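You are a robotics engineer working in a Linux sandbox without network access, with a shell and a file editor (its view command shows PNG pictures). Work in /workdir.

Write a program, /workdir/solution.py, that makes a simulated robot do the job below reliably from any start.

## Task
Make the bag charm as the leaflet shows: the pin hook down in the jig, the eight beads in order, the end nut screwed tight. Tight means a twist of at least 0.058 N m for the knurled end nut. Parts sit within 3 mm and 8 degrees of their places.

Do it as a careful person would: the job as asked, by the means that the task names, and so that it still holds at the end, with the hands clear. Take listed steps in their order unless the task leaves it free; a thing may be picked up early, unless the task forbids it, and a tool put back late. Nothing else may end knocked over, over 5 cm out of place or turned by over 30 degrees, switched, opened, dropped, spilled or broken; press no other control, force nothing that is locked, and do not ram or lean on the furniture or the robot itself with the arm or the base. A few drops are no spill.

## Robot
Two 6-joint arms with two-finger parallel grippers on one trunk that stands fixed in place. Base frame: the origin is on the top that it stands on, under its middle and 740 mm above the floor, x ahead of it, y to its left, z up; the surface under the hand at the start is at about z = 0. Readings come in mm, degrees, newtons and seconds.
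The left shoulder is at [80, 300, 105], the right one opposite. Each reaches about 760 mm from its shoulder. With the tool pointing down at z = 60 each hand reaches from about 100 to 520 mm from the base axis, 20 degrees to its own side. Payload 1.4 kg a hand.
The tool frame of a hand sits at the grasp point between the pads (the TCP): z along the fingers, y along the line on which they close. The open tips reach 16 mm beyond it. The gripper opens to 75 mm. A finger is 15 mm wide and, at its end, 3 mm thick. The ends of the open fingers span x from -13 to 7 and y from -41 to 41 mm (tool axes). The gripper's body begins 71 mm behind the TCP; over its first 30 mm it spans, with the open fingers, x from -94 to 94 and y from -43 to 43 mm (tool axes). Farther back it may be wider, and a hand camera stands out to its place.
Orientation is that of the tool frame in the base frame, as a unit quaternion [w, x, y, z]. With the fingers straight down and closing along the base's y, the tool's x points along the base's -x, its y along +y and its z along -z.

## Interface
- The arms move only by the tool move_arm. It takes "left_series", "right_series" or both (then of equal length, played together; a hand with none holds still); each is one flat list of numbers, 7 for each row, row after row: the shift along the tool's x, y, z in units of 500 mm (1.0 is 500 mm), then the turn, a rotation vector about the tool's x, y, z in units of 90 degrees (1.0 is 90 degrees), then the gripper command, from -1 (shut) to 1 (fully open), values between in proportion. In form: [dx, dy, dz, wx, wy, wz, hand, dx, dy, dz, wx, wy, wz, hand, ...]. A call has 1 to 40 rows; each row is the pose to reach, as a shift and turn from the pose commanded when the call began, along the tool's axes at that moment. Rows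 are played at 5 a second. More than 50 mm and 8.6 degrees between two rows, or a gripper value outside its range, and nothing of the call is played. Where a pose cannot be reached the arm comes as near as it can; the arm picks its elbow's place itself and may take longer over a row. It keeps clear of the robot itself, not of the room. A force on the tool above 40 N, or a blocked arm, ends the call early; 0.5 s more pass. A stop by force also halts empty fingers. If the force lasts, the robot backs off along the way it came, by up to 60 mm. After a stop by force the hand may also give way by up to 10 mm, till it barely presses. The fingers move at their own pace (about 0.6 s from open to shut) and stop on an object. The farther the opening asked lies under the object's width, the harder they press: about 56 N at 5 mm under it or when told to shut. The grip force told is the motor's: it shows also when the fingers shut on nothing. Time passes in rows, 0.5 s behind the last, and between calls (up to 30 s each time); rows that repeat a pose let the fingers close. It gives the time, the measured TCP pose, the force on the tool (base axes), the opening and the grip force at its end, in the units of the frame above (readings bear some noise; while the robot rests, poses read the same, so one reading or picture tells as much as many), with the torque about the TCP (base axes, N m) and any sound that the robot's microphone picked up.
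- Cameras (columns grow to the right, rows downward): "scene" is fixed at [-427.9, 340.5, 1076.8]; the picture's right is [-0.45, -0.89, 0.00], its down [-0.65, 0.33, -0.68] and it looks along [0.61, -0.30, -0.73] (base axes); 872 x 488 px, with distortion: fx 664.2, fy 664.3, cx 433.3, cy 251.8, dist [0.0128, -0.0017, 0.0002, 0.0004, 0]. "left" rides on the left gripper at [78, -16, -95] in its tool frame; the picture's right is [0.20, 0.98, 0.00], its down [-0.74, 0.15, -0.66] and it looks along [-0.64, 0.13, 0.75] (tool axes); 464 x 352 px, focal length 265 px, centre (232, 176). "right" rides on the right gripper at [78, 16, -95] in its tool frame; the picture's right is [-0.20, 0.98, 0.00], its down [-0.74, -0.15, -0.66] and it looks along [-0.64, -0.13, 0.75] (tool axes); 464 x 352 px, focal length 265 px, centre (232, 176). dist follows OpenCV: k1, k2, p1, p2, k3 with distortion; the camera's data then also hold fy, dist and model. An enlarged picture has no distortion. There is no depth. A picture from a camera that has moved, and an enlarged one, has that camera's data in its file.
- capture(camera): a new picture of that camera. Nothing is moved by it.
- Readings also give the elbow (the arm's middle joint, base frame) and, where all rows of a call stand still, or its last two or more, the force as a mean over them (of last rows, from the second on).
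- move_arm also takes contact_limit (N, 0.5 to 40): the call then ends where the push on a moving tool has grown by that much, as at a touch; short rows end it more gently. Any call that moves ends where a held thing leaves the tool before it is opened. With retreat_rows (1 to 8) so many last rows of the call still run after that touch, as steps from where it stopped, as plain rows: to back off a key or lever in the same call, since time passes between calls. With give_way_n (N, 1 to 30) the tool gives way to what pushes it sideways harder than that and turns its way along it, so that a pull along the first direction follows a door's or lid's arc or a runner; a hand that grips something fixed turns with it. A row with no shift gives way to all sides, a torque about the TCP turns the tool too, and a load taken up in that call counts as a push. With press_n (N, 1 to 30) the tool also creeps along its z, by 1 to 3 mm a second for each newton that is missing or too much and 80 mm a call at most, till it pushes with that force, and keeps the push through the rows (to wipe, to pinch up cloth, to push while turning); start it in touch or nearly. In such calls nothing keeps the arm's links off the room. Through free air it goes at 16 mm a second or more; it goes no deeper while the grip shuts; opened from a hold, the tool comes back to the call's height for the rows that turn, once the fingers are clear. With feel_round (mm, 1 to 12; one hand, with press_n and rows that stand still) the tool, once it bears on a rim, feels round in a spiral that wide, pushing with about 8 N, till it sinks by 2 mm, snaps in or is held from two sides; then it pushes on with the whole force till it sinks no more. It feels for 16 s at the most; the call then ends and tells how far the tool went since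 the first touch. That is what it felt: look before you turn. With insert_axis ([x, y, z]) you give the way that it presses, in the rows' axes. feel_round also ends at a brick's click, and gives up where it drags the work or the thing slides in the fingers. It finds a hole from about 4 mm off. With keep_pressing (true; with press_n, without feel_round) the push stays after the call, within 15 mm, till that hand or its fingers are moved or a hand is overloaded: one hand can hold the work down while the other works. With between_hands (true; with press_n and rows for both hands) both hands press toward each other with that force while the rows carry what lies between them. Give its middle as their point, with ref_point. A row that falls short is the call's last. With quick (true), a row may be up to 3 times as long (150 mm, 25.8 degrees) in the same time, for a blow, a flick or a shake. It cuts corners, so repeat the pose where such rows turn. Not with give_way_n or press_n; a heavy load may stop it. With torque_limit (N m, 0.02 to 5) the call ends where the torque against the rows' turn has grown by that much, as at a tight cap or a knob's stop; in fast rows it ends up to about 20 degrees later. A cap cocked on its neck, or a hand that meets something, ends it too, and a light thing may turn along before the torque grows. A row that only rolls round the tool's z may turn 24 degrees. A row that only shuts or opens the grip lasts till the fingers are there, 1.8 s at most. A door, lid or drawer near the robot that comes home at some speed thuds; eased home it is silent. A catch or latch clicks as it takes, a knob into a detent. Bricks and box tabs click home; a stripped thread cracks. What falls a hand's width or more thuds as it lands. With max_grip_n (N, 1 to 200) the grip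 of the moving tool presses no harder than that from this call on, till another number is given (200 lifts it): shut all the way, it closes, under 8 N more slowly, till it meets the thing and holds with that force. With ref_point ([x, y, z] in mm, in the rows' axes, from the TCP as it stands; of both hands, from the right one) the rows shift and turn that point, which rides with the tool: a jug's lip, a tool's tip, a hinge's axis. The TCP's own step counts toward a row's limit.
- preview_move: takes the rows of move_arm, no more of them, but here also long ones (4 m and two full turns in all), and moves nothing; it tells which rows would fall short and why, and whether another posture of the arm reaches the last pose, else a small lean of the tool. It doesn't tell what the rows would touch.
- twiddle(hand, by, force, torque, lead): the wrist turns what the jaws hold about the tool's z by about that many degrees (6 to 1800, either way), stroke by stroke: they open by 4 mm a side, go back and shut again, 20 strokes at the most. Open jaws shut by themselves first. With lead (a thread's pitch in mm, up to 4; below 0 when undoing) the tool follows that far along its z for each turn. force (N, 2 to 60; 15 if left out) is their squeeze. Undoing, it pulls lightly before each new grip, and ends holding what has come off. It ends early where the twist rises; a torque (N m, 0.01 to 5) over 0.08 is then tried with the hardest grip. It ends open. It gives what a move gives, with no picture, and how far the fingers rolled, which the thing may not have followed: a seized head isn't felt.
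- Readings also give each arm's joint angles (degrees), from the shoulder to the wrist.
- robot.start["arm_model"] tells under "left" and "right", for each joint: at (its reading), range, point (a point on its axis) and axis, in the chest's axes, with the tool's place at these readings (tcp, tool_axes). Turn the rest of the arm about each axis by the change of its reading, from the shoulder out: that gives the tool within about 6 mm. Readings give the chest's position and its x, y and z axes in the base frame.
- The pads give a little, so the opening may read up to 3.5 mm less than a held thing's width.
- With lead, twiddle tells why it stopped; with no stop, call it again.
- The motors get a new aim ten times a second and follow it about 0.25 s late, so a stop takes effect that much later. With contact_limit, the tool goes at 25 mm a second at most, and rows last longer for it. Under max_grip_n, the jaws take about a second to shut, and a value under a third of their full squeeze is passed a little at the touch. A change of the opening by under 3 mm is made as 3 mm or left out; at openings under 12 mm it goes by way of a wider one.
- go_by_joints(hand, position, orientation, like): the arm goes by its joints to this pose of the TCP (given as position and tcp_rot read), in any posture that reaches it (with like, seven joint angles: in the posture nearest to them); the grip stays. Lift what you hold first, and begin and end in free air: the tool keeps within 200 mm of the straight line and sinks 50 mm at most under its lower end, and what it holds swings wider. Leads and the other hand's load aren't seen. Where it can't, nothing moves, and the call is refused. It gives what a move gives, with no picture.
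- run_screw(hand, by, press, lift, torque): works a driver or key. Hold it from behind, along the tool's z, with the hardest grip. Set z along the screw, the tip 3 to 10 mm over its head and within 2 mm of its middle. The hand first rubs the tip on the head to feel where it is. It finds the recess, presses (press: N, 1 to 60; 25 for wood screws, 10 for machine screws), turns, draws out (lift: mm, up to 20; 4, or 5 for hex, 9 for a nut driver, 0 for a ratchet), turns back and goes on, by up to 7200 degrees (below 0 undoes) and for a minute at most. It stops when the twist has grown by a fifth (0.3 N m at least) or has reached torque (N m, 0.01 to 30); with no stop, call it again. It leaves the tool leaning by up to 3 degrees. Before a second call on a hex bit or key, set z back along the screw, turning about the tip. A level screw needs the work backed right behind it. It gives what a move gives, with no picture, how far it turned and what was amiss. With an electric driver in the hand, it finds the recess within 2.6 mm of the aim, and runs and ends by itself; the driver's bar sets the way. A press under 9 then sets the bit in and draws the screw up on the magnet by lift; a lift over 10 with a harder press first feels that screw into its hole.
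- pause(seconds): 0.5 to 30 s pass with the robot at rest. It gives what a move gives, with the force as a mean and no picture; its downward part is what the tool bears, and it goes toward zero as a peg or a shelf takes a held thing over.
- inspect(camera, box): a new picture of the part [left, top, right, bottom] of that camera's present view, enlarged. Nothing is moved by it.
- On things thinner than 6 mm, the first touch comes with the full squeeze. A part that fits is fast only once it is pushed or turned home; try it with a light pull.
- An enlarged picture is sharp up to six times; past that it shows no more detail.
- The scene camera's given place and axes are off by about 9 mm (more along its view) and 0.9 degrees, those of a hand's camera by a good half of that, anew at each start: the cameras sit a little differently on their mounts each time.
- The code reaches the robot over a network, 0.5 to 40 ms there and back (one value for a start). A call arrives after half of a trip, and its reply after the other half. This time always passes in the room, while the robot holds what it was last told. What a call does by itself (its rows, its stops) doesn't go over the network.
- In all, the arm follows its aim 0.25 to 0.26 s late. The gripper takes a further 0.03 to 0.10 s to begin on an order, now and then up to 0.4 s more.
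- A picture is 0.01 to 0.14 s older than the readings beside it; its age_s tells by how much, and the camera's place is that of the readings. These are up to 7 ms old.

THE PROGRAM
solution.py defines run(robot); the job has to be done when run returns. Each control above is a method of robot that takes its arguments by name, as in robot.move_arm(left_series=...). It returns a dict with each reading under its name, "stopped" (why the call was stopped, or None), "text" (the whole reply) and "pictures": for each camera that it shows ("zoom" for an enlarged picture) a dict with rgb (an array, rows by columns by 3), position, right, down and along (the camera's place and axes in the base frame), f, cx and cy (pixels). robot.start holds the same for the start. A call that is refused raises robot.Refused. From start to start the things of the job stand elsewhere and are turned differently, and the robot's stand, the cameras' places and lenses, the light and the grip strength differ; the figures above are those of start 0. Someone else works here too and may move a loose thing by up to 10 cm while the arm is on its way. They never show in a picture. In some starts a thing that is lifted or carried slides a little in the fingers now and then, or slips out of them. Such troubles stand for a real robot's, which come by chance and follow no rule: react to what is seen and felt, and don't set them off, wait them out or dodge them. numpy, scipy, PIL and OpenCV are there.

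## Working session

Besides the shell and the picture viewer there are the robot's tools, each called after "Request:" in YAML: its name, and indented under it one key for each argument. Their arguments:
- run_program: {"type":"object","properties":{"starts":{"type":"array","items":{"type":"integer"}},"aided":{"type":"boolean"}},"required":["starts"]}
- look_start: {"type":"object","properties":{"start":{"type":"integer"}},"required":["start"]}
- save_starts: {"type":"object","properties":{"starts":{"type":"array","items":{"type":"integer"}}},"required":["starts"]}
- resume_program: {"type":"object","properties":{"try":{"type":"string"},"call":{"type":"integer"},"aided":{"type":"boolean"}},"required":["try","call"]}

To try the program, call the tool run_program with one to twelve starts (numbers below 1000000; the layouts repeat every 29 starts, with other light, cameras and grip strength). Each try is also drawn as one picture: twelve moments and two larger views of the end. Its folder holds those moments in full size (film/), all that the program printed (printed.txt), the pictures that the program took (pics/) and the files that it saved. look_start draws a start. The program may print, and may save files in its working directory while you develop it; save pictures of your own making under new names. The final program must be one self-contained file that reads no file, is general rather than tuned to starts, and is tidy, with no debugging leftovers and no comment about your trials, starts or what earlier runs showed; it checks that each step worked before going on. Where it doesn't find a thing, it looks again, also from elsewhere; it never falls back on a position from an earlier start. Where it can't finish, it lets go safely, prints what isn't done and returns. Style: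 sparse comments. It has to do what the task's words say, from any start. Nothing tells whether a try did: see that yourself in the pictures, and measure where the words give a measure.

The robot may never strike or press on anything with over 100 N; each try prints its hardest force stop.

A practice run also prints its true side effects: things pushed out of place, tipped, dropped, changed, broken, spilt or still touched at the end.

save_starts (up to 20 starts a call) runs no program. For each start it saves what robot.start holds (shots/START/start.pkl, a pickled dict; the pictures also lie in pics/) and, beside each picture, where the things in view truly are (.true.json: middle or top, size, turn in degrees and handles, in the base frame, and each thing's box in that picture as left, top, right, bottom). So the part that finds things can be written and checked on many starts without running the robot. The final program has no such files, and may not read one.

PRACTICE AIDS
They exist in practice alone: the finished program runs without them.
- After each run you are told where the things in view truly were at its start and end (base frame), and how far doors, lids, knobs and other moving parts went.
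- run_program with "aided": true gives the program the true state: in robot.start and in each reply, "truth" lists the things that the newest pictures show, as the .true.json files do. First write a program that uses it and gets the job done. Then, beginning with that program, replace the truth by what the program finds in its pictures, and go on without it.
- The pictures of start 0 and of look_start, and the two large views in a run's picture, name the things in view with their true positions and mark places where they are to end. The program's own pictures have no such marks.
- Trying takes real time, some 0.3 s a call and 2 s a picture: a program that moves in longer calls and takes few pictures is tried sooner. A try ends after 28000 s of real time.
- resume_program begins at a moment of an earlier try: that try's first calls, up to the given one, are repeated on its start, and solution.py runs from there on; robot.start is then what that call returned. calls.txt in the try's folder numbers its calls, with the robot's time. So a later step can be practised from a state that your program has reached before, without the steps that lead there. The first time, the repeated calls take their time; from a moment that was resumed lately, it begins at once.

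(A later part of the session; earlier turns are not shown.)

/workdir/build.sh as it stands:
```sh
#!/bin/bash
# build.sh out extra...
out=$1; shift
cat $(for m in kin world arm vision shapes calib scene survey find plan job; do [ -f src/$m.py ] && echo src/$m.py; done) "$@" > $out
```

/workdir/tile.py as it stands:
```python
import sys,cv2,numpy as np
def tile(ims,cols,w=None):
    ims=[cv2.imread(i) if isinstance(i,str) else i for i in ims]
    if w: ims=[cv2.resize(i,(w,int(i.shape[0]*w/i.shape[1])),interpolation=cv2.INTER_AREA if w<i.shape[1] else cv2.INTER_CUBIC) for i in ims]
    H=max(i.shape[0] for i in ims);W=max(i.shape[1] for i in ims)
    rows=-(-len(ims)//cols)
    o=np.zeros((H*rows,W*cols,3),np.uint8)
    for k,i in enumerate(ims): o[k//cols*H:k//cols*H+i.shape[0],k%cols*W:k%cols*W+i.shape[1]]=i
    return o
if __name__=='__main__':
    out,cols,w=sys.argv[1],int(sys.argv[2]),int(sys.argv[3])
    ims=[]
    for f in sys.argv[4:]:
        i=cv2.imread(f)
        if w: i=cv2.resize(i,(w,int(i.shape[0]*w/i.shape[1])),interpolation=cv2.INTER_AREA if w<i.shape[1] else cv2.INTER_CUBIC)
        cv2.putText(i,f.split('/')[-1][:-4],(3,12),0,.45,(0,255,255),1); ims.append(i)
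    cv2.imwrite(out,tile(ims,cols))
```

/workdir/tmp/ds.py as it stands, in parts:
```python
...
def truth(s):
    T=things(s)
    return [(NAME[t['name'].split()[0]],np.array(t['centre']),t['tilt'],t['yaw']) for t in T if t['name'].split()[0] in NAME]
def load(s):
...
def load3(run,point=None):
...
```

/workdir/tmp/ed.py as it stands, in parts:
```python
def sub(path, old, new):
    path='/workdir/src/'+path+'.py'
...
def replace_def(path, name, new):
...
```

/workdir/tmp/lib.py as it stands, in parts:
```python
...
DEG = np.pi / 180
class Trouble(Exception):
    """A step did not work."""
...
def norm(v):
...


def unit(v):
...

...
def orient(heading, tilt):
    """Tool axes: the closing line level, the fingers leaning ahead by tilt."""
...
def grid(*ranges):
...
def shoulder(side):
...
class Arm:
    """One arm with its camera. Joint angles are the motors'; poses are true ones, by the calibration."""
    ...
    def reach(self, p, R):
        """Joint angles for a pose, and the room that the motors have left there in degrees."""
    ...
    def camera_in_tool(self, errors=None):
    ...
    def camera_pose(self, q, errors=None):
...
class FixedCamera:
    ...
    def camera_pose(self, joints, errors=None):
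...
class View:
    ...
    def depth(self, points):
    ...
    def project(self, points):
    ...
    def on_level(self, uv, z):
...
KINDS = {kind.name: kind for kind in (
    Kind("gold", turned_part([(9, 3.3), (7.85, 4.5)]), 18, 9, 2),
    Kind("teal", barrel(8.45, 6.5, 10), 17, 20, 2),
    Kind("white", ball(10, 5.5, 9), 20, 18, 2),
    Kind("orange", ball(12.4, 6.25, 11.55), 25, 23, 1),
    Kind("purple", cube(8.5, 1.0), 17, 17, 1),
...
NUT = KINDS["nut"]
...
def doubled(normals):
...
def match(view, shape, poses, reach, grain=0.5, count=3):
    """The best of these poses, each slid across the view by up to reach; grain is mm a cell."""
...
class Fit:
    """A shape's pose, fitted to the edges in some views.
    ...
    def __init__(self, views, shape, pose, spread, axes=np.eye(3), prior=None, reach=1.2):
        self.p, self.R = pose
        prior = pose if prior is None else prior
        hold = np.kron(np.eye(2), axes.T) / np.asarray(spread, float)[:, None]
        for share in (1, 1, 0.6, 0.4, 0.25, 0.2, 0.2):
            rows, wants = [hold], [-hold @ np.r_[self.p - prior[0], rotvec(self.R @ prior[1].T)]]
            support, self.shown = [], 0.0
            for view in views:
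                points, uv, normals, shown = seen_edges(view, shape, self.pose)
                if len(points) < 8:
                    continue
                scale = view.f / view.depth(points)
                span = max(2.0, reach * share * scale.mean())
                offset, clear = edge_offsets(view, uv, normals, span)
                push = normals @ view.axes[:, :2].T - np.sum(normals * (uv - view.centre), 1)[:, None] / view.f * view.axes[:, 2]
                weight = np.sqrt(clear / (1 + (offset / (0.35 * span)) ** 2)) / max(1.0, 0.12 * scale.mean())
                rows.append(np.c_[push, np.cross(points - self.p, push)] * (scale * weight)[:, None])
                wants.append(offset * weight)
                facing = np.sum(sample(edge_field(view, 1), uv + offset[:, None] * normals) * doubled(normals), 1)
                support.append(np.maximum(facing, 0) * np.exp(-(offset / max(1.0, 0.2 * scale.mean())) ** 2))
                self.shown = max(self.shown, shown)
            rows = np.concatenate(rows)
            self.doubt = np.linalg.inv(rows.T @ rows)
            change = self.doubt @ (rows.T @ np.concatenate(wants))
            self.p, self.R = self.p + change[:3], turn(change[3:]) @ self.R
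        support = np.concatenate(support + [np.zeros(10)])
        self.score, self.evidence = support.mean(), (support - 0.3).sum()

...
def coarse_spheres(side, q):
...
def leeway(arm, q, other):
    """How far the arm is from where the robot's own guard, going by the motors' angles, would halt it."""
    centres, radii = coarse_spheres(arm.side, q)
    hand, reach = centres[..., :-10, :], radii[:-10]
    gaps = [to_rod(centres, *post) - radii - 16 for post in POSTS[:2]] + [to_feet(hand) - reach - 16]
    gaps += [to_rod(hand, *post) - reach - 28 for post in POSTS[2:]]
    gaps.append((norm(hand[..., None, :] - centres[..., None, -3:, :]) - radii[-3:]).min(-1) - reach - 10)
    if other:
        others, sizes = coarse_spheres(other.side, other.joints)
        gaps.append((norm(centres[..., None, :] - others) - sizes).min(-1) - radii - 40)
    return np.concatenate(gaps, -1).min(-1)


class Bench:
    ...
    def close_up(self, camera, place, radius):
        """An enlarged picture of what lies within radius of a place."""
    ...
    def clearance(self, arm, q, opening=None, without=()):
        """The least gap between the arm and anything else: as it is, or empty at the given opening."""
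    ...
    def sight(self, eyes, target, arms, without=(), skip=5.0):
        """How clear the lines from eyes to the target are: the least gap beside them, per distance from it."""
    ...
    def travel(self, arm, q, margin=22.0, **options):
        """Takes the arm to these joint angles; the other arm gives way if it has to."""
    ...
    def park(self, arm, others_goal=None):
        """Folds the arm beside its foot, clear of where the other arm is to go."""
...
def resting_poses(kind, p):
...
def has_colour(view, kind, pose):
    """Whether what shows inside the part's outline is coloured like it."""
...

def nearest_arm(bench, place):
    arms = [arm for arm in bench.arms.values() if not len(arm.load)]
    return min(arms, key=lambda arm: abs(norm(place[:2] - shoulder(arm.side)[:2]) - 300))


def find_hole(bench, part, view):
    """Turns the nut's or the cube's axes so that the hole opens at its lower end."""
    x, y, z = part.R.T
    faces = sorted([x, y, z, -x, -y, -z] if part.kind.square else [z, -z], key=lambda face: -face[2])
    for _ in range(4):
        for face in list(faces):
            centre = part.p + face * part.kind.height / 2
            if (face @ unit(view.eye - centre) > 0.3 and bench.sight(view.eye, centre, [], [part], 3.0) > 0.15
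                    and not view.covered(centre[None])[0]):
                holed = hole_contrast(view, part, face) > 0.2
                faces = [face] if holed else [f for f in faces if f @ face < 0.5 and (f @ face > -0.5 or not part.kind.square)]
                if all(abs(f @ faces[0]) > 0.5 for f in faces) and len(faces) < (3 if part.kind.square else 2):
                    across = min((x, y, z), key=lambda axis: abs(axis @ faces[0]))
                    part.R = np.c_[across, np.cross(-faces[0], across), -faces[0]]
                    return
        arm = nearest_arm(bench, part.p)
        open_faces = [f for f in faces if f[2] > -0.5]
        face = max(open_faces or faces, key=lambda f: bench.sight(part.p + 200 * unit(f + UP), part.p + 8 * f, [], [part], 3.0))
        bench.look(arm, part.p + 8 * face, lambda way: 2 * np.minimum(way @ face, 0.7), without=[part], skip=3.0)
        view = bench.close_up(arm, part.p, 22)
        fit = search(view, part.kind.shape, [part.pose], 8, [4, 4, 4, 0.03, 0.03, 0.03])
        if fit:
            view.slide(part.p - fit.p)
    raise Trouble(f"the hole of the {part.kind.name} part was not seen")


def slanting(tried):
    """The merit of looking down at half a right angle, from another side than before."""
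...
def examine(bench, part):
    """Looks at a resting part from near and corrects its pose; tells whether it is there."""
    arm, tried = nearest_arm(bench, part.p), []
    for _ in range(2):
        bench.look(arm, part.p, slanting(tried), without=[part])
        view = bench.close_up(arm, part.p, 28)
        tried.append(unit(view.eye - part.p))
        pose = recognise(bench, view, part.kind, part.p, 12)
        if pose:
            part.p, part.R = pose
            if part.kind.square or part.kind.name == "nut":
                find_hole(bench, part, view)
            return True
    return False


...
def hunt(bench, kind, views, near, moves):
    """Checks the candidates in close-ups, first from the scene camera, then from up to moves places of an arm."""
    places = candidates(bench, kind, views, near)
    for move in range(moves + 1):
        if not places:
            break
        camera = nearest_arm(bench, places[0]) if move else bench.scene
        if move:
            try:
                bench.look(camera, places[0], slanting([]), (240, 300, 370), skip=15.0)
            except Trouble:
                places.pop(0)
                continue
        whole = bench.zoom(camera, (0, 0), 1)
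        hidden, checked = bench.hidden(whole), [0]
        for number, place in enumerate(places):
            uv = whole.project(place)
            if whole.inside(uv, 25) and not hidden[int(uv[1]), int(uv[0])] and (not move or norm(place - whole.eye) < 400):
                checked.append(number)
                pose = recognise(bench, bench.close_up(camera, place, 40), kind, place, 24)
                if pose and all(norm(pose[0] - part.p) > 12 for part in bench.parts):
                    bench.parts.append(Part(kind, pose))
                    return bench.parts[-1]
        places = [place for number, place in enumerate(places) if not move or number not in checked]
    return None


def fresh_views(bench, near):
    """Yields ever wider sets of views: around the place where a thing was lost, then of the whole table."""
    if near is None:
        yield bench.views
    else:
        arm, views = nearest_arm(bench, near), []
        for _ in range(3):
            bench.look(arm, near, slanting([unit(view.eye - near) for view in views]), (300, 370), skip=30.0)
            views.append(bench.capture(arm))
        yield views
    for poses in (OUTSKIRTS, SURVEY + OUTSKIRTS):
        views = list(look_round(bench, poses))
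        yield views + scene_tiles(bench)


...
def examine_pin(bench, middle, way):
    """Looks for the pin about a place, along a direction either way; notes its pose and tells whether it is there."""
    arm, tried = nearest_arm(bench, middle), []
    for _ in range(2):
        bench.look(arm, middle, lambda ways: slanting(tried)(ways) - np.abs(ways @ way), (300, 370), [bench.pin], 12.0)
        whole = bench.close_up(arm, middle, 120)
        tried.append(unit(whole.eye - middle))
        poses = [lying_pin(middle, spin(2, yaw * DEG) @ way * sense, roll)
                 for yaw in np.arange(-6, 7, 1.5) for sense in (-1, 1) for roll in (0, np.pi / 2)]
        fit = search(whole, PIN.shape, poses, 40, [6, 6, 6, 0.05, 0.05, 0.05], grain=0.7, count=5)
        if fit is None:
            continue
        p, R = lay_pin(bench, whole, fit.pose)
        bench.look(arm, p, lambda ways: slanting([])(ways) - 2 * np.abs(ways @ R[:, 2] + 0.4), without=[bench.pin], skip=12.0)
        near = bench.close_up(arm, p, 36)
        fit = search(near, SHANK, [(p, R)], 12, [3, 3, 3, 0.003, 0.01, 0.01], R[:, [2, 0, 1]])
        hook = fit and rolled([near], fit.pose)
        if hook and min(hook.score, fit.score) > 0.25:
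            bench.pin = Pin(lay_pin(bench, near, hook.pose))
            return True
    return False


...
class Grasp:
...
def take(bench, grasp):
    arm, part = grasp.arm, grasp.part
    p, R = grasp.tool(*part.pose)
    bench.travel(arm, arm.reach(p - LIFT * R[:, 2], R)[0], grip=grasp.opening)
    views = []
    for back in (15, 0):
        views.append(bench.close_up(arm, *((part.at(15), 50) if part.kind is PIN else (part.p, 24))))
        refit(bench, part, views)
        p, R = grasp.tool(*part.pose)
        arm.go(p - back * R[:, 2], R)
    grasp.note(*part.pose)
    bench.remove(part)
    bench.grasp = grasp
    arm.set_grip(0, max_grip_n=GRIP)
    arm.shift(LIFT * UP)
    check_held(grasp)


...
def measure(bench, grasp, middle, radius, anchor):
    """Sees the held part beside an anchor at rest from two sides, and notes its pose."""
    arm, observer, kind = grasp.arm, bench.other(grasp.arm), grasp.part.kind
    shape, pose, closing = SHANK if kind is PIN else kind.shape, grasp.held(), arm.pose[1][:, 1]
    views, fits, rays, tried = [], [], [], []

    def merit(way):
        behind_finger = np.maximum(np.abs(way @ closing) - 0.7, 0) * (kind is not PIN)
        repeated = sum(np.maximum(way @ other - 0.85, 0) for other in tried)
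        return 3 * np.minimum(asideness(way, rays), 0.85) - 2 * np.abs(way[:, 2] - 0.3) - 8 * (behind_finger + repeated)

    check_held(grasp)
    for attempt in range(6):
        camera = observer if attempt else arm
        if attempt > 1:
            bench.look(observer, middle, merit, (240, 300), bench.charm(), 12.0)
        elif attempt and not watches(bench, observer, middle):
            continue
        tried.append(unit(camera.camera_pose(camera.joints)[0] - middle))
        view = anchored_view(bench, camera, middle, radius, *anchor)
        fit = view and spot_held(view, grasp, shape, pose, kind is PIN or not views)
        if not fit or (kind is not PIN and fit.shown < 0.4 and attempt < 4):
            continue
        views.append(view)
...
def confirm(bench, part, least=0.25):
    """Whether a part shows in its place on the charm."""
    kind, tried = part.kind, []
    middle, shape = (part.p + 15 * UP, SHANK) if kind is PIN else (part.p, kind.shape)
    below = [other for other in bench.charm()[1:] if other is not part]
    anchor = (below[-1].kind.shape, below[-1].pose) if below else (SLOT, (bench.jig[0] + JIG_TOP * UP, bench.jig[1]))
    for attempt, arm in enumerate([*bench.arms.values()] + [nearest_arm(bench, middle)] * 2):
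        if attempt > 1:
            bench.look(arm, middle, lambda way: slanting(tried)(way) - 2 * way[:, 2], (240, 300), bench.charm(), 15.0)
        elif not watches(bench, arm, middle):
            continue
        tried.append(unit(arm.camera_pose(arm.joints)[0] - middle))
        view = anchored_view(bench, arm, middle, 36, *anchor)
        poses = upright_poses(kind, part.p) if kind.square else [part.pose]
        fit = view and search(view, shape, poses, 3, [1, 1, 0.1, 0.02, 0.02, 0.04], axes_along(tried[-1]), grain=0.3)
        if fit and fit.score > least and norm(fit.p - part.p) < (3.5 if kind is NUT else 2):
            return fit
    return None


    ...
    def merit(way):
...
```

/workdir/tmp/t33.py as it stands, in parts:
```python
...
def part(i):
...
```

View /workdir/tmp/o.png

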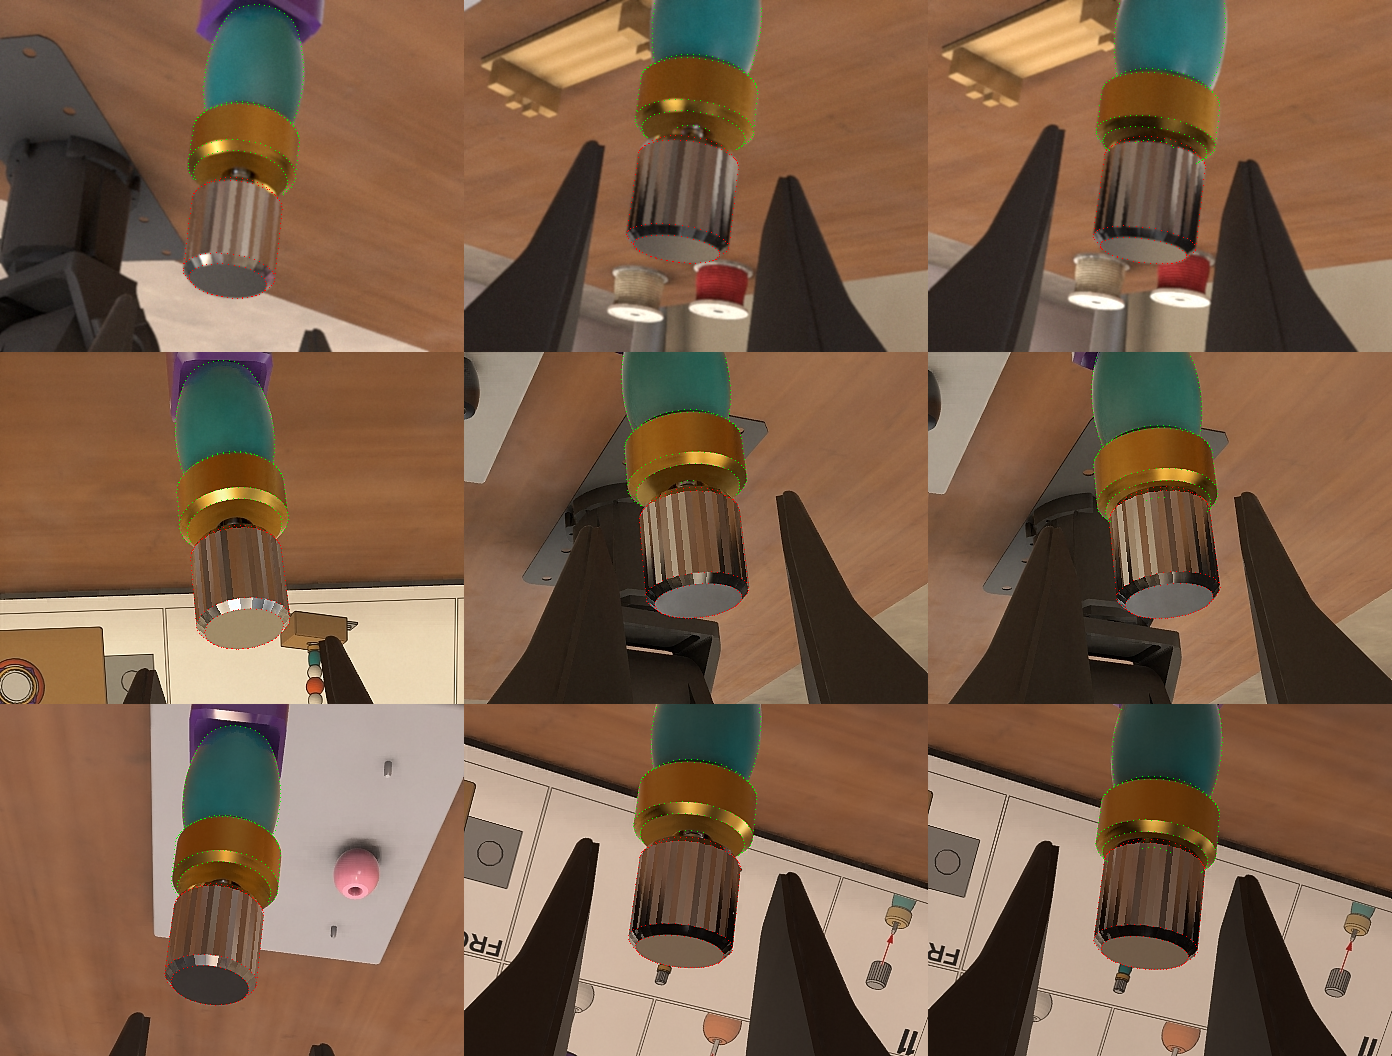

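```bash
cd /workdir; export OMP_NUM_THREADS=1 OPENBLAS_NUM_THREADS=1; sed -n 2,8p runs/022_start0/out.txt | cut -c1-600; python - <<'E'
import pickle
L=pickle.load(open('/workdir/runs/022_start0/log.pkl','rb'))['log']
print([(e['n'],e['tag'][:5],e['side'][0],round(max([m[1] for m in e['marks'].values()],default=0),2)) for e in L if (100<e['call']<170 or 1288<e['call']<1310)][-62:])
E
grep -n -B3 -A2 "TEXT" runs/022_start19/out.txt | grep -v "torque" | cut -c1-330 | head -24;  grep -n -B3 -A2 "TEXT" runs/022_start9/out.txt | grep -v "torque" | cut -c1-330 | head -20
```

```text
   2 c1  park(left) -> None
   4 c2  park(right) -> None
  42 c72  park(left) -> None
  76 c140  park(right) -> None
 200 c168  hunt(nut [29] None 3) -> nut@[422.1  98.    9.4] z[0.75 0.54 0.38]
 201 c168 jig [235.33 -48.81   0.02] 134.9899651027156 rest [ 517.02 -127.43   -0.01] teal@[289.8 -12.1  10.1] z[0. 0. 1.] teal@[368.6 -43.   10.2] z[0. 0. 1.] purple@[250.9 177.1   8.7] z[0. 0. 1.] orange@[263.1  36.9  11.4] z[0. 0. 1.] pink@[ 408.6 -144.2   19.1] z[0. 0. 1.] green@[100.8 163.2  18.2] z[0. 0. 1.] white@[343.9 100.1   8.9] z[0. 0. 1.] white@[154.8 -81.7   9. ] z[0. 0. 1.] gold@[299.8  64.7   4.4] z[0. 0. 1.] gold@[ 372.9 -302.6   14.4] z[0. 0. 1.] black@[97.4 82.5 20.3] z[0. 0. 1.] nut@[422.1  98.    9.4] z[0.75 0.54 0.38]
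 202 c169 TRUTH 
[(93, 'gathe', 'r', np.float64(0.7)), (94, 'gathe', 'r', np.float64(0.73)), (95, 'look_', 'r', np.float64(0.68)), (96, 'gathe', 'r', np.float64(0.43)), (97, 'gathe', 'r', np.float64(0.37)), (98, 'gathe', 'r', np.float64(0.74)), (99, 'gathe', 'r', np.float64(0.74)), (100, 'gathe', 'r', np.float64(0.69)), (101, 'look_', 'r', 0), (102, 'gathe', 'r', np.float64(0.73)), (103, 'gathe', 'r', np.float64(0.43)), (104, 'gathe', 'r', np.float64(0.58)), (105, 'look_', 'r', np.float64(0.77)), (106, 'gathe', 'r', np.float64(0.67)), (107, 'gathe', 'r', np.float64(0.65)), (108, 'gathe', 'r', np.float64(0.67)), (109, 'gathe', 'r', np.float64(0.63)), (110, 'gathe', 'r', np.float64(0.56)), (111, 'look_', 'r', np.float64(0.43)), (112, 'look_', 'r', np.float64(0.43)), (113, 'gathe', 'r', np.float64(0.69)), (114, 'gathe', 'r', np.float64(0.57)), (115, 'gathe', 'r', np.float64(0.43)), (116, 'gathe', 'r', np.float64(0.63)), (117, 'hunt', 's', 0), (118, 'hunt', 's', np.float64(0.3)), (119, 'hunt', 's', np.float64(0.3)), (120, 'hunt', 's', np.float64(0.19)), (121, 'hunt', 's', np.float64(0.3)), (122, 'hunt', 's', np.float64(0.26)), (123, 'hunt', 's', np.float64(0.17)), (124, 'hunt', 's', np.float64(0.3)), (125, 'hunt', 's', np.float64(0.22)), (126, 'hunt', 's', np.float64(0.33)), (127, 'hunt', 's', np.float64(0.35)), (128, 'hunt', 's', np.float64(0.16)), (129, 'hunt', 's', np.float64(0.22)), (130, 'hunt', 's', np.float64(0.2)), (131, 'hunt', 's', np.float64(0.29)), (132, 'hunt', 's', np.float64(0.23)), (133, 'hunt', 's', np.float64(0.18)), (134, 'hunt', 's', np.float64(0.27)), (135, 'hunt', 's', np.float64(0.29)), (136, 'hunt', 's', 0), (137, 'hunt', 's', np.float64(0.39)), (138, 'hunt', 's', np.float64(0.25)), (139, 'hunt', 's', np.float64(0.28)), (140, 'hunt', 's', np.float64(0.09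)), (141, 'hunt', 's', np.float64(0.26)), (142, 'hunt', 's', np.float64(0.22)), (143, 'hunt', 's', np.float64(0.22)), (144, 'hunt', 's', np.float64(0.43)), (429, 'exami', 'l', np.float64(0.2)), (430, 'exami', 'l', np.float64(0.37)), (431, 'find_', 'l', np.float64(0.27)), (432, 'find_', 'l', np.float64(0.27)), (433, 'find_', 'l', np.float64(0.27)), (434, 'find_', 'l', np.float64(0.27)), (435, 'ancho', 'r', np.float64(0.65)), (436, 'ancho', 'r', np.float64(0.63)), (437, 'exami', 'l', np.float64(0.2)), (438, 'exami', 'l', np.float64(0.32))]
298- 875 c706   refit(gold@[  93.8 -177.5    4.5] z[0. 0. 1.] (v412)) -> None
299- 877 c709       go left [  99.5 -169.8   31. ] err [ 1.  -0.4 -0.1] F [-0.1, 2.2, 0.6] open 33.5
300- 877 c710   refit(gold@[  88.9 -178.6    4.5] z[-0. -0.  1.] (v412,v413)) -> None
301: 877 c711    TEXT move_arm left hand out of reach, approached as far as the arm can: row 1 (row 1: the arm would meet the robot's body; short by 3.0 mm and 0.0 degrees)
302- 877 c711  take(grasp(left hp[ 1.4  0.  14.8] axis[-0.5   0.   -0.87] open34)) TROUBLE the arm fell short of a pose
303- 877 c711 MISHAP thread the arm fell short of a pose
--
318- 902 c725   refit(gold@[  94.2 -177.4    4.5] z[0. 0. 1.] (v417)) -> None
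319- 904 c728       go left [ 101.5 -170.2   31. ] err [ 0.8 -0.2 -0.4] F [-0.8, 3.5, -0.7] open 33.9
320- 904 c729   refit(gold@[  90.4 -178.3    4.5] z[-0.  0.  1.] (v417,v418)) -> None
321: 904 c730    TEXT move_arm left hand out of reach, approached as far as the arm can: row 1 (row 1: the arm would meet the robot's body; short by 3.0 mm and 0.0 degrees)
322- 904 c730  take(grasp(left hp[ 1.4  0.  14.8] axis[-0.5   0.   -0.87] open34)) TROUBLE the arm fell short of a pose
323- 904 c730 MISHAP thread the arm fell short of a pose
--
338- 929 c744   refit(gold@[  93.8 -177.6    4.5] z[0. 0. 1.] (v422)) -> None
339- 930 c745       go left [  99.2 -167.5   31. ] err [0.2 0.  0.6] F [1.0, -3.3, 1.0] open 33.9
340- 930 c746   refit(gold@[  90.6 -178.2    4.5] z[-0. -0.  1.] (v422,v423)) -> None
341: 931 c747    TEXT move_arm left hand out of reach, approached as far as the arm can: row 2 (row 2: the arm would meet the robot's body; short by 3.0 mm and 0.0 degrees)
342- 931 c747  take(grasp(left hp[ 1.4  0.  14.8] axis[-0.5   0.   -0.87] open34)) TROUBLE the arm fell short of a pose
343- 931 c747 MISHAP thread the arm fell short of a pose
--
358- 954 c761   refit(gold@[  94.  -177.6    4.5] z[0. 0. 1.] (v427)) -> None
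359- 956 c764       go left [ 100.2 -168.5   31. ] err [ 0.5 -0.1 -1. ] F [0.2, -0.8, -0.8] open 33.9
360- 956 c765   refit(gold@[  90.8 -178.4    4.5] z[-0. -0.  1.] (v427,v428)) -> None
302- 604 c489 TRUTH charm [180   0  93] y89 t0 | purple [181   0 133] y178 t0
303- 604 c489 checkpoint thread8
304- 604 c489 STEP thread gold
305: 608 c492    TEXT move_arm left hand out of reach, approached as far as the arm can: row 15 (row 15: the arm would meet the other arm; short by 6.0 mm and 4.0 degrees)
306- 608 c492  examine(gold@[87.5 97.4  4.7] z[0. 0. 1.]) TROUBLE the arm fell short of a pose
307- 608 c492 MISHAP thread the arm fell short of a pose
308- 608 c492 STEP traced
309- 608 c492   let_go() -> None
310: 609 c493    TEXT move_arm left hand out of reach, approached as far as the arm can: row 2 (row 2: the arm would meet the other arm; short by 18.0 mm and 9.0 degrees)
311- 609 c493   park(left) TROUBLE the arm fell short of a pose
312- 609 c493  recover() TROUBLE the arm fell short of a pose
--
452-1183 c701  sweep(grasp(right hp[ 0.   0.  13.3] axis[-0.5   0.   -0.87] open26) [180.66  -1.09 178.2 ] -6.02) -> None
453-1187 c703  sweep(grasp(right hp[ 0.   0.  13.3] axis[-0.5   0.   -0.87] open26) [180.66  -1.09 178.2 ] -4.10) -> None
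454-1187 c704  nut_gap(right 0.24) -> -0.03
457-1210 c709  sweep(grasp(right hp[ 0.   0.  13.3] axis[-0.5   0.   -0.87] open26) [180.66  -1.09 177.96] -4.10) -> None
458-1210 c710  nut_gap(right 0.00) -> 0.02
461-1219 c716 TRUTH charm [180   0  93] y88 t0 | purple [180   1 133] y174 t0 | knurled [180   0 178] y-47 t0
```

```bash
cd /workdir; export OMP_NUM_THREADS=1 OPENBLAS_NUM_THREADS=1; python tmp/show.py w276 022_0 137 144 430 431 438 596 022_19 412 413 422 423; sed -n 360,400p runs/022_start19/out.txt | grep -v "  go " | cut -c1-200 | head -24;  sed -n 312,335p runs/022_start9/out.txt | cut -c1-200
```

```text
 956 c765   refit(gold@[  90.8 -178.4    4.5] z[-0. -0.  1.] (v427,v428)) -> None
 957 c766    TEXT move_arm left hand out of reach, approached as far as the arm can: row 2 (row 2: the arm would meet the robot's body; short by 6.0 mm and 0.0 degrees)
 957 c766  take(grasp(left hp[ 1.4  0.  14.8] axis[-0.5   0.   -0.87] open34)) TROUBLE the arm fell short of a pose
 957 c766 MISHAP thread the arm fell short of a pose
 957 c766 STEP traced
 958 c767   let_go() -> None
 962 c768   park(left) -> None
 962 c769   park(right) -> None
 963 c770     park(right) -> None
 970 c774    stance() -> ([280.24 101.54  34.23],arr)
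 970 c774   straighten() -> None
 970 c774  recover() -> None
 971 c775 TRUTH charm [280 100  93] y-90 t0 | purple [280  99 133] y-86 t0
 971 c775 checkpoint traced8
 971 c775 STEP thread gold
 973 c777  examine(gold@[  91.3 -176.1    6.8] z[-0. -0.  1.]) -> True
 974 c777  plan(gold@[  94.2 -177.1    4.5] z[0. 0. 1.]) -> grasp(left hp[ 1.4  0.  14.8] axis[-0.5   0.   -0.87] open34)
 976 c778   park(right [-1.4   0.48  1.51  0.71  0.32  0.64]) -> None
 980 c780   refit(gold@[  94.2 -177.1    4.5] z[0. 0. 1.] (v432)) -> None
 982 c784   refit(gold@[  91.2 -178.     4.5] z[-0. -0.  1.] (v432,v433)) -> None
 987 c789  take(grasp(left hp[ 1.4  0.  14.8] axis[-0.5   0.   -0.87] open34)) -> None
 990 c790  carry(grasp(left hp[ 1.8 -0.  16. ] axis[-0.5   0.   -0.87] open34)) -> (arr,[280.07 101.18 167.  ])
 993 c794    spot_held(v434 grasp(left hp[ 1.8 -0.  16. ] axis[-0.5   0.   -0.87] open34) ([281.   100.69 196.14],arr) True) -> fit([283.7  99.6 196.2] z[0.01 0.   1.  ] s0.70 e81 sh0.92)
 998 c796    spot_held(v435 grasp(left hp[ 1.8 -0.  16. ] axis[-0.5   0.   -0.87] open34) ([283.68  99.62 196.19],arr) False) -> fit([283.9 100.7 195.9] z[0.01 0.02 1.  ] s0.61 e35 sh0.78)
 609 c493  recover() TROUBLE the arm fell short of a pose
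 609 c493 MISHAP traced the arm fell short of a pose
 609 c493 STEP traced
 609 c493   let_go() -> None
 612 c494   park(left) -> None
 614 c495   park(right) -> None
 615 c496     park(left) -> None
 621 c500    stance() -> ([180.57  -2.44  34.88],arr)
 621 c500   straighten() -> None
 621 c500  recover() -> None
 622 c501 TRUTH charm [180   0  93] y89 t0 | purple [181   0 133] y178 t0
 622 c501 checkpoint traced8
 622 c501 STEP thread gold
 629 c505  examine(gold@[87.5 97.4  4.7] z[0. 0. 1.]) -> False
 634 c511   hunt(gold (v242,v243,v244) [87.46 97.43  4.67] 5) -> gold@[87.8 97.6  4.5] z[ 0. -0.  1.]
 634 c511  find_part(gold [87.46 97.43  4.67]) -> gold@[87.8 97.6  4.5] z[ 0. -0.  1.]
 636 c513  examine(gold@[87.8 97.6  4.5] z[ 0. -0.  1.]) -> True
 638 c513  plan(gold@[87.3 97.8  4.5] z[ 0. -0.  1.]) -> grasp(right hp[ 1.4  0.  14.8] axis[-0.5   0.   -0.87] open34)
 641 c514   park(left [ 1.4   0.15  1.93  0.56 -0.32 -0.56]) -> None
 646 c516   refit(gold@[87.3 97.8  4.5] z[ 0. -0.  1.] (v248)) -> None
 648 c519       go right [93.  85.2 31. ] err [-0.4  0.6 -0. ] F [0.6, -1.7, -0.4] open 35.0
 648 c520   refit(gold@[87.  97.5  4.5] z[-0.  0.  1.] (v248,v249)) -> None
 650 c523       go right [88.8 90.8 19.5] err [ 0.8 -0.3 -0.7] F [-1.3, -3.1, -1.3] open 35.0
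 652 c525  take(grasp(right hp[ 1.4  0.  14.8] axis[-0.5   0.   -0.87] open34)) -> None
```

View /workdir/tmp/o.png

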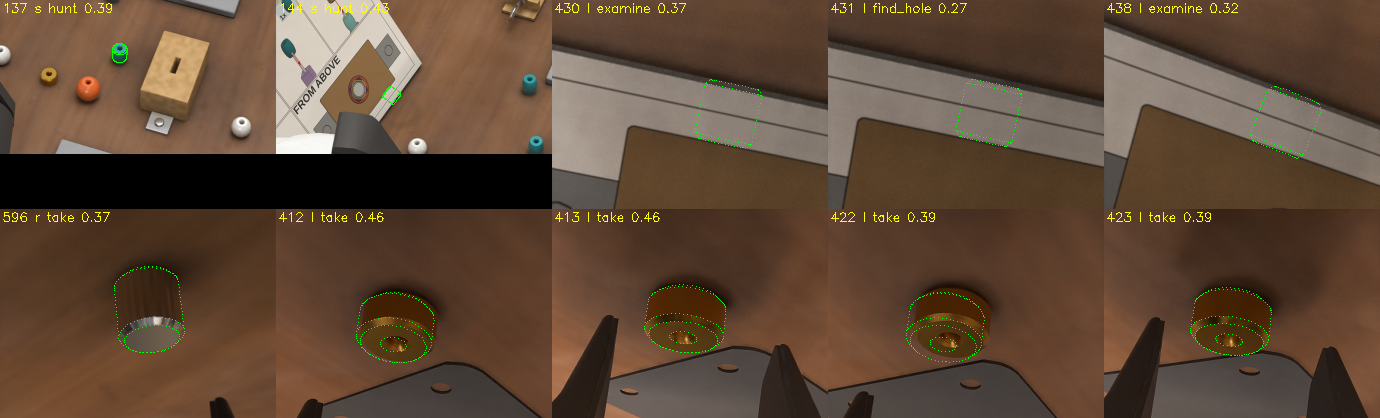

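```bash
cd /workdir; export OMP_NUM_THREADS=1 OPENBLAS_NUM_THREADS=1; cat > tmp/t44.py <<'E'
from ds import *
b,V=load3('022_9','thread8')
L,Rr=b.arms['left'],b.arms['right']
print(L.joints/DEG,Rr.joints/DEG)
def play(self,joints,*a,**k):
    for i,q in enumerate(joints):
        c,r=coarse_spheres('left',q); o,s=coarse_spheres('right',Rr.joints)
        d=norm(c[:,None]-o)-s-r[:,None]; i0,j0=np.unravel_index(d.argmin(),d.shape)
        print(i+1,(q/DEG).round(),'%.0f'%d.min(),i0-len(c),j0-len(o),c[i0].round(),r[i0],o[j0].round(),s[j0],'lee %.0f'%leeway(L,q,Rr))
    raise SystemExit
Arm.play=play
g=[p for p in b.parts if p.kind.name=='gold' and not p.placed][0]
examine(b,g)
E
cd tmp; python t44.py; grep -h "would meet" ../runs/0*/out.txt | cut -c1-220 | sed 's/.*TEXT//' | sort | uniq -c | sort -rn | head -20
```

```text
[-64.28 -39.75 106.34  76.22   3.33   6.58] [ 68.26 -12.05 100.41  58.41  -2.06  -1.33]
1 [-66. -38. 109.  75.   3.   4.] 90 -27 -25 [103. 124. 343.] 19.0 [151.   7. 320.] 19.0 lee 50
2 [-70. -36. 113.  74.   1.  -2.] 74 -27 -25 [100. 107. 311.] 19.0 [151.   7. 320.] 19.0 lee 34
3 [-75. -33. 118.  73.  -1.  -8.] 59 -27 -32 [ 95.  95. 278.] 19.0 [125.  10. 270.] 13.0 lee 19
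4 [-79. -30. 123.  71.  -2. -14.] 59 -27 -32 [ 86.  88. 243.] 19.0 [125.  10. 270.] 13.0 lee 19
5 [-84. -28. 128.  70.  -4. -20.] 74 -26 -42 [ 99.  97. 208.] 19.0 [133.   8. 223.] 3.5 lee 24
6 [-86. -26. 130.  69.  -5. -23.] 81 -26 -42 [ 94.  99. 192.] 19.0 [133.   8. 223.] 3.5 lee 20
      2  move_arm left hand out of reach, approached as far as the arm can: row 1 (row 1: the arm would meet the robot's body; short by 3.0 mm and 0.0 degrees)
      1 right hand out of reach, approached as far as the arm can: row 16 (row 16: the arm would meet the robot's body; short by 15.0 mm and 3.0 degrees)
      1 right hand out of reach, approached as far as the arm can: row 1 (row 1: the arm would meet the robot's body; short by 5.0 mm and 0.0 degrees)
      1  move_arm left hand out of reach, approached as far as the arm can: row 2 (row 2: the arm would meet the robot's body; short by 6.0 mm and 0.0 degrees)
      1  move_arm left hand out of reach, approached as far as the arm can: row 2 (row 2: the arm would meet the robot's body; short by 3.0 mm and 0.0 degrees)
      1  move_arm left hand out of reach, approached as far as the arm can: row 2 (row 2: the arm would meet the other arm; short by 18.0 mm and 9.0 degrees)
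      1  move_arm left hand out of reach, approached as far as the arm can: row 15 (row 15: the arm would meet the other arm; short by 6.0 mm and 4.0 degrees)
      1    3 c396 {'stopped': None, 'text': "right hand would fall short: row 1 (row 1: the arm would meet the robot's body; short by 38.0 mm and 4.0 degrees; no clear posture reaches the last pose from here)", 'right hand would
      1    0 c395 {'stopped': None, 'text': "right hand would fall short: row 1, 2 (row 1: the arm would meet the robot's body; short by 27.0 mm and 5.0 degrees; no clear posture reaches the last pose from here)", 'right hand wo
```

```bash
cd /workdir; cp -r src tmp/src_v2; PYTHONPATH=tmp python - <<'E'
from ed import *
# look: choose the arm
replace_def('scene','look','''
    def viewpoint(self, arm, target, merit, ranges, without, skip):
        """The merit of the best place for the arm's camera, how clear the sight is there, and its joint angles."""
        heading, tilt, far = grid(np.arange(0, 360, 10) * DEG, np.arange(-20, 75, 10) * DEG, ranges)
        R, other = orient(heading, tilt), self.other(arm)
        busy = len(other.load) > 0
        place, axes = arm.camera_in_tool()
        way = R @ unit(axes @ [0, -0.15, 1])
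        eye = target - far[:, None] * way
        q, room = arm.reach(eye - R @ place, R)
        keep = (room > 6) & ((eye - R @ place)[:, 2] > 60)
        keep[keep] = self.clearance(arm, q[keep], 75, [] if busy else [other]) > 22
        if not keep.any():
            return -np.inf, -1, None
        q, eye, far, way = q[keep], eye[keep], far[keep], way[keep]
        clear = np.minimum(self.sight(eye, target, [other] * busy, without, skip), 0.15)
        score = merit(-way) + 8 * clear - far / 700 - 0.15 * np.abs(q - arm.joints).max(1)
        return score.max(), clear[score.argmax()], q[score.argmax()]

    def look(self, target, merit, ranges=(190, 240, 300, 370), without=(), skip=5.0):
        """Points an empty hand's camera at the target from the direction with most merit; gives that arm."""
        options = {}
        for arm in sorted(self.arms.values(), key=lambda arm: abs(norm((target - shoulder(arm.side))[:2]) - 300)):
            if not len(arm.load) and all(clear < 0.1 for _, clear, _ in options.values()):
                options[arm] = self.viewpoint(arm, target, merit, ranges, without, skip)
        arm = max(options, key=lambda arm: options[arm][0])
        (_, clear, q), other = options[arm], self.other(arm)
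        if q is None:
            raise Trouble("no place to look from")
        if self.sight(arm.camera_pose(q)[0], target, [other], without, skip) < clear - 0.01:
            self.park(other, q)
        if np.abs(q - arm.joints).max() > 4 * DEG or arm.grip < 70:
            self.travel(arm, q, grip=75)
        return arm
''')
sub('scene',"radii - 40)","radii - 52)")
sub('find','''def nearest_arm(bench, place):
    arms = [arm for arm in bench.arms.values() if not len(arm.load)]
    return min(arms, key=lambda arm: abs(norm(place[:2] - shoulder(arm.side)[:2]) - 300))


''','')
sub('find',"        arm = nearest_arm(bench, part.p)\n","")
sub('find',"bench.look(arm, part.p + 8 * face,","arm = bench.look(part.p + 8 * face,")
sub('find','''    arm, tried = nearest_arm(bench, part.p), []
    for _ in range(2):
        bench.look(arm, part.p, slanting(tried), without=[part])
        view = bench.close_up(arm, part.p, 28)
''','''    tried = []
    for _ in range(2):
        view = bench.close_up(bench.look(part.p, slanting(tried), without=[part]), part.p, 28)
''')
sub('find','''        camera = nearest_arm(bench, places[0]) if move else bench.scene
        if move:
            try:
                bench.look(camera, places[0], slanting([]), (240, 300, 370), skip=15.0)
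            except Trouble:
                places.pop(0)
                continue
''','''        try:
            camera = bench.look(places[0], slanting([]), (240, 300, 370), skip=15.0) if move else bench.scene
        except Trouble:
            places.pop(0)
            continue
''')
sub('find','''        arm, views = nearest_arm(bench, near), []
        for _ in range(3):
            bench.look(arm, near,''','''        views = []
        for _ in range(3):
            arm = bench.look(near,''')
sub('find',"    arm, tried = nearest_arm(bench, middle), []\n","    tried = []\n")
sub('find',"bench.look(arm, middle, lambda ways","arm = bench.look(middle, lambda ways")
sub('find',"bench.look(arm, p, lambda ways","arm = bench.look(p, lambda ways")
sub('job',"bench.look(observer, middle,","bench.look(middle,")
sub('job','''    for attempt, arm in enumerate([*bench.arms.values()] + [nearest_arm(bench, middle)] * 2):
        if attempt > 1:
            bench.look(arm, middle,''','''    for arm in [*bench.arms.values(), None, None]:
        if arm is None:
            arm = bench.look(middle,''')
# balance of the support
sub('shapes','''            support, self.shown = [], 0.0
''','''            support, facings, self.shown = [], [np.zeros((10, 2))], 0.0
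''')
sub('shapes','''                self.shown = max(self.shown, shown)
''','''                facings.append(doubled(normals))
                self.shown = max(self.shown, shown)
''')
sub('shapes','''        support = np.concatenate(support + [np.zeros(10)])
''','''        support = np.concatenate([np.zeros(10)] + support)
        self.one_sided = norm(support @ np.concatenate(facings)) / (support.sum() + 1e-9)
''')
E
./build.sh tmp/lib.py; export OMP_NUM_THREADS=1 OPENBLAS_NUM_THREADS=1; cat > tmp/t45.py <<'E'
from ds import *
import lib
old=lib.is_shown
for run in sys.argv[1:]:
    b,V=load3(run,'take_stock0'); s=int(run.split('_')[1]); out=[]
    for v in V:
        if v.tag not in('examine','hunt') or not v.e['marks']: continue
        uv,score,_=max(v.e['marks'].values(),key=lambda m:m[1])
        if score<.3: continue
        c=uv.mean(0); p=v.on_level(c,10); T=truth(s); k,t,_,_=min(T,key=lambda t:norm(v.project(t[1])-c)); d=norm(v.project(t)-c)*v.depth(t)/v.f
        kinds=[KINDS[k]] if d<9 and v.tag=='examine' else [NUT]
        place=v.on_level(c,t[2] if d<9 else 9)
        for kind in kinds:
            grain=max(.5,1.2*v.depth(place)/v.f); poses=resting_poses(kind,place)
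            ms=match(v,kind.shape,poses[:1],8,grain)+match(v,kind.shape,poses[1:],8,grain,5)
            f=max([Fit([v],kind.shape,pose,[6,6,6,.25,.25,.25],reach=2.4*grain) for _,pose in ms],key=lambda f:f.evidence)
            if f.score>.33 and (d<9 and k==kind.name or has_colour(v,kind,f.pose)): out.append('%d%s %s/%s %.2f %.2f'%(v.e['n'],v.camera.side[0],kind.name[:3],k[:3] if d<9 else '-',f.score,f.one_sided))
    print(run,' | '.join(out))
E
cd tmp; (python t45.py 022_0 022_3 022_5 > a.txt & python t45.py 022_9 022_15 022_19 > b.txt; wait); cat a.txt b.txt
```

```text
022_0 126s nut/- 0.33 0.65 | 144s nut/- 0.42 0.97 | 292l gol/gol 0.83 0.15 | 306r tea/tea 0.69 0.09 | 317l whi/whi 0.73 0.03 | 337l ora/ora 0.69 0.05 | 366r whi/whi 0.72 0.04 | 379l pur/pur 0.49 0.28 | 396r tea/tea 0.73 0.13 | 415r gol/gol 0.77 0.11 | 430l nut/- 0.35 0.98 | 452s nut/- 0.38 0.94 | 461s nut/- 0.39 0.95 | 556s nut/- 0.33 0.15 | 582s nut/- 0.34 0.63 | 594l nut/nut 0.56 0.30 | 595r nut/nut 0.62 0.08
022_3 117s nut/nut 0.61 0.15
022_5 101s nut/nut 0.58 0.12 | 120l gol/gol 0.71 0.18 | 121l gol/gol 0.76 0.15 | 133l tea/tea 0.68 0.02 | 144l whi/whi 0.76 0.00 | 155l ora/ora 0.65 0.08 | 170r whi/whi 0.67 0.01 | 181l pur/pur 0.45 0.06 | 206l tea/tea 0.38 0.24
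022_9 117r nut/nut 0.67 0.10 | 132r gol/gol 0.77 0.14 | 142l tea/tea 0.79 0.13 | 151l whi/whi 0.79 0.03 | 162l ora/ora 0.73 0.05 | 198r whi/whi 0.75 0.04 | 209l pur/pur 0.47 0.26 | 226r tea/tea 0.72 0.02 | 237l gol/gol 0.73 0.16 | 240l gol/gol 0.87 0.14 | 241l gol/gol 0.72 0.20 | 247l gol/gol 0.77 0.15 | 257r nut/nut 0.59 0.15
022_15 155r nut/- 0.34 0.88
022_19 135r nut/gol 0.38 0.21 | 140s nut/- 0.34 0.88 | 153s nut/- 0.34 0.85 | 168r nut/nut 0.57 0.14 | 235l nut/- 0.33 0.29 | 257l nut/bla 0.38 0.08 | 343l tea/tea 0.77 0.07 | 352l whi/whi 0.79 0.04 | 363l ora/ora 0.71 0.03 | 374l whi/whi 0.79 0.02 | 385l pur/pur 0.58 0.15 | 400l tea/tea 0.81 0.12 | 411r gol/gol 0.79 0.17 | 416r gol/gol 0.79 0.16 | 421r gol/gol 0.78 0.17 | 426r gol/gol 0.80 0.16 | 431r gol/gol 0.79 0.16 | 447r nut/nut 0.59 0.20
```

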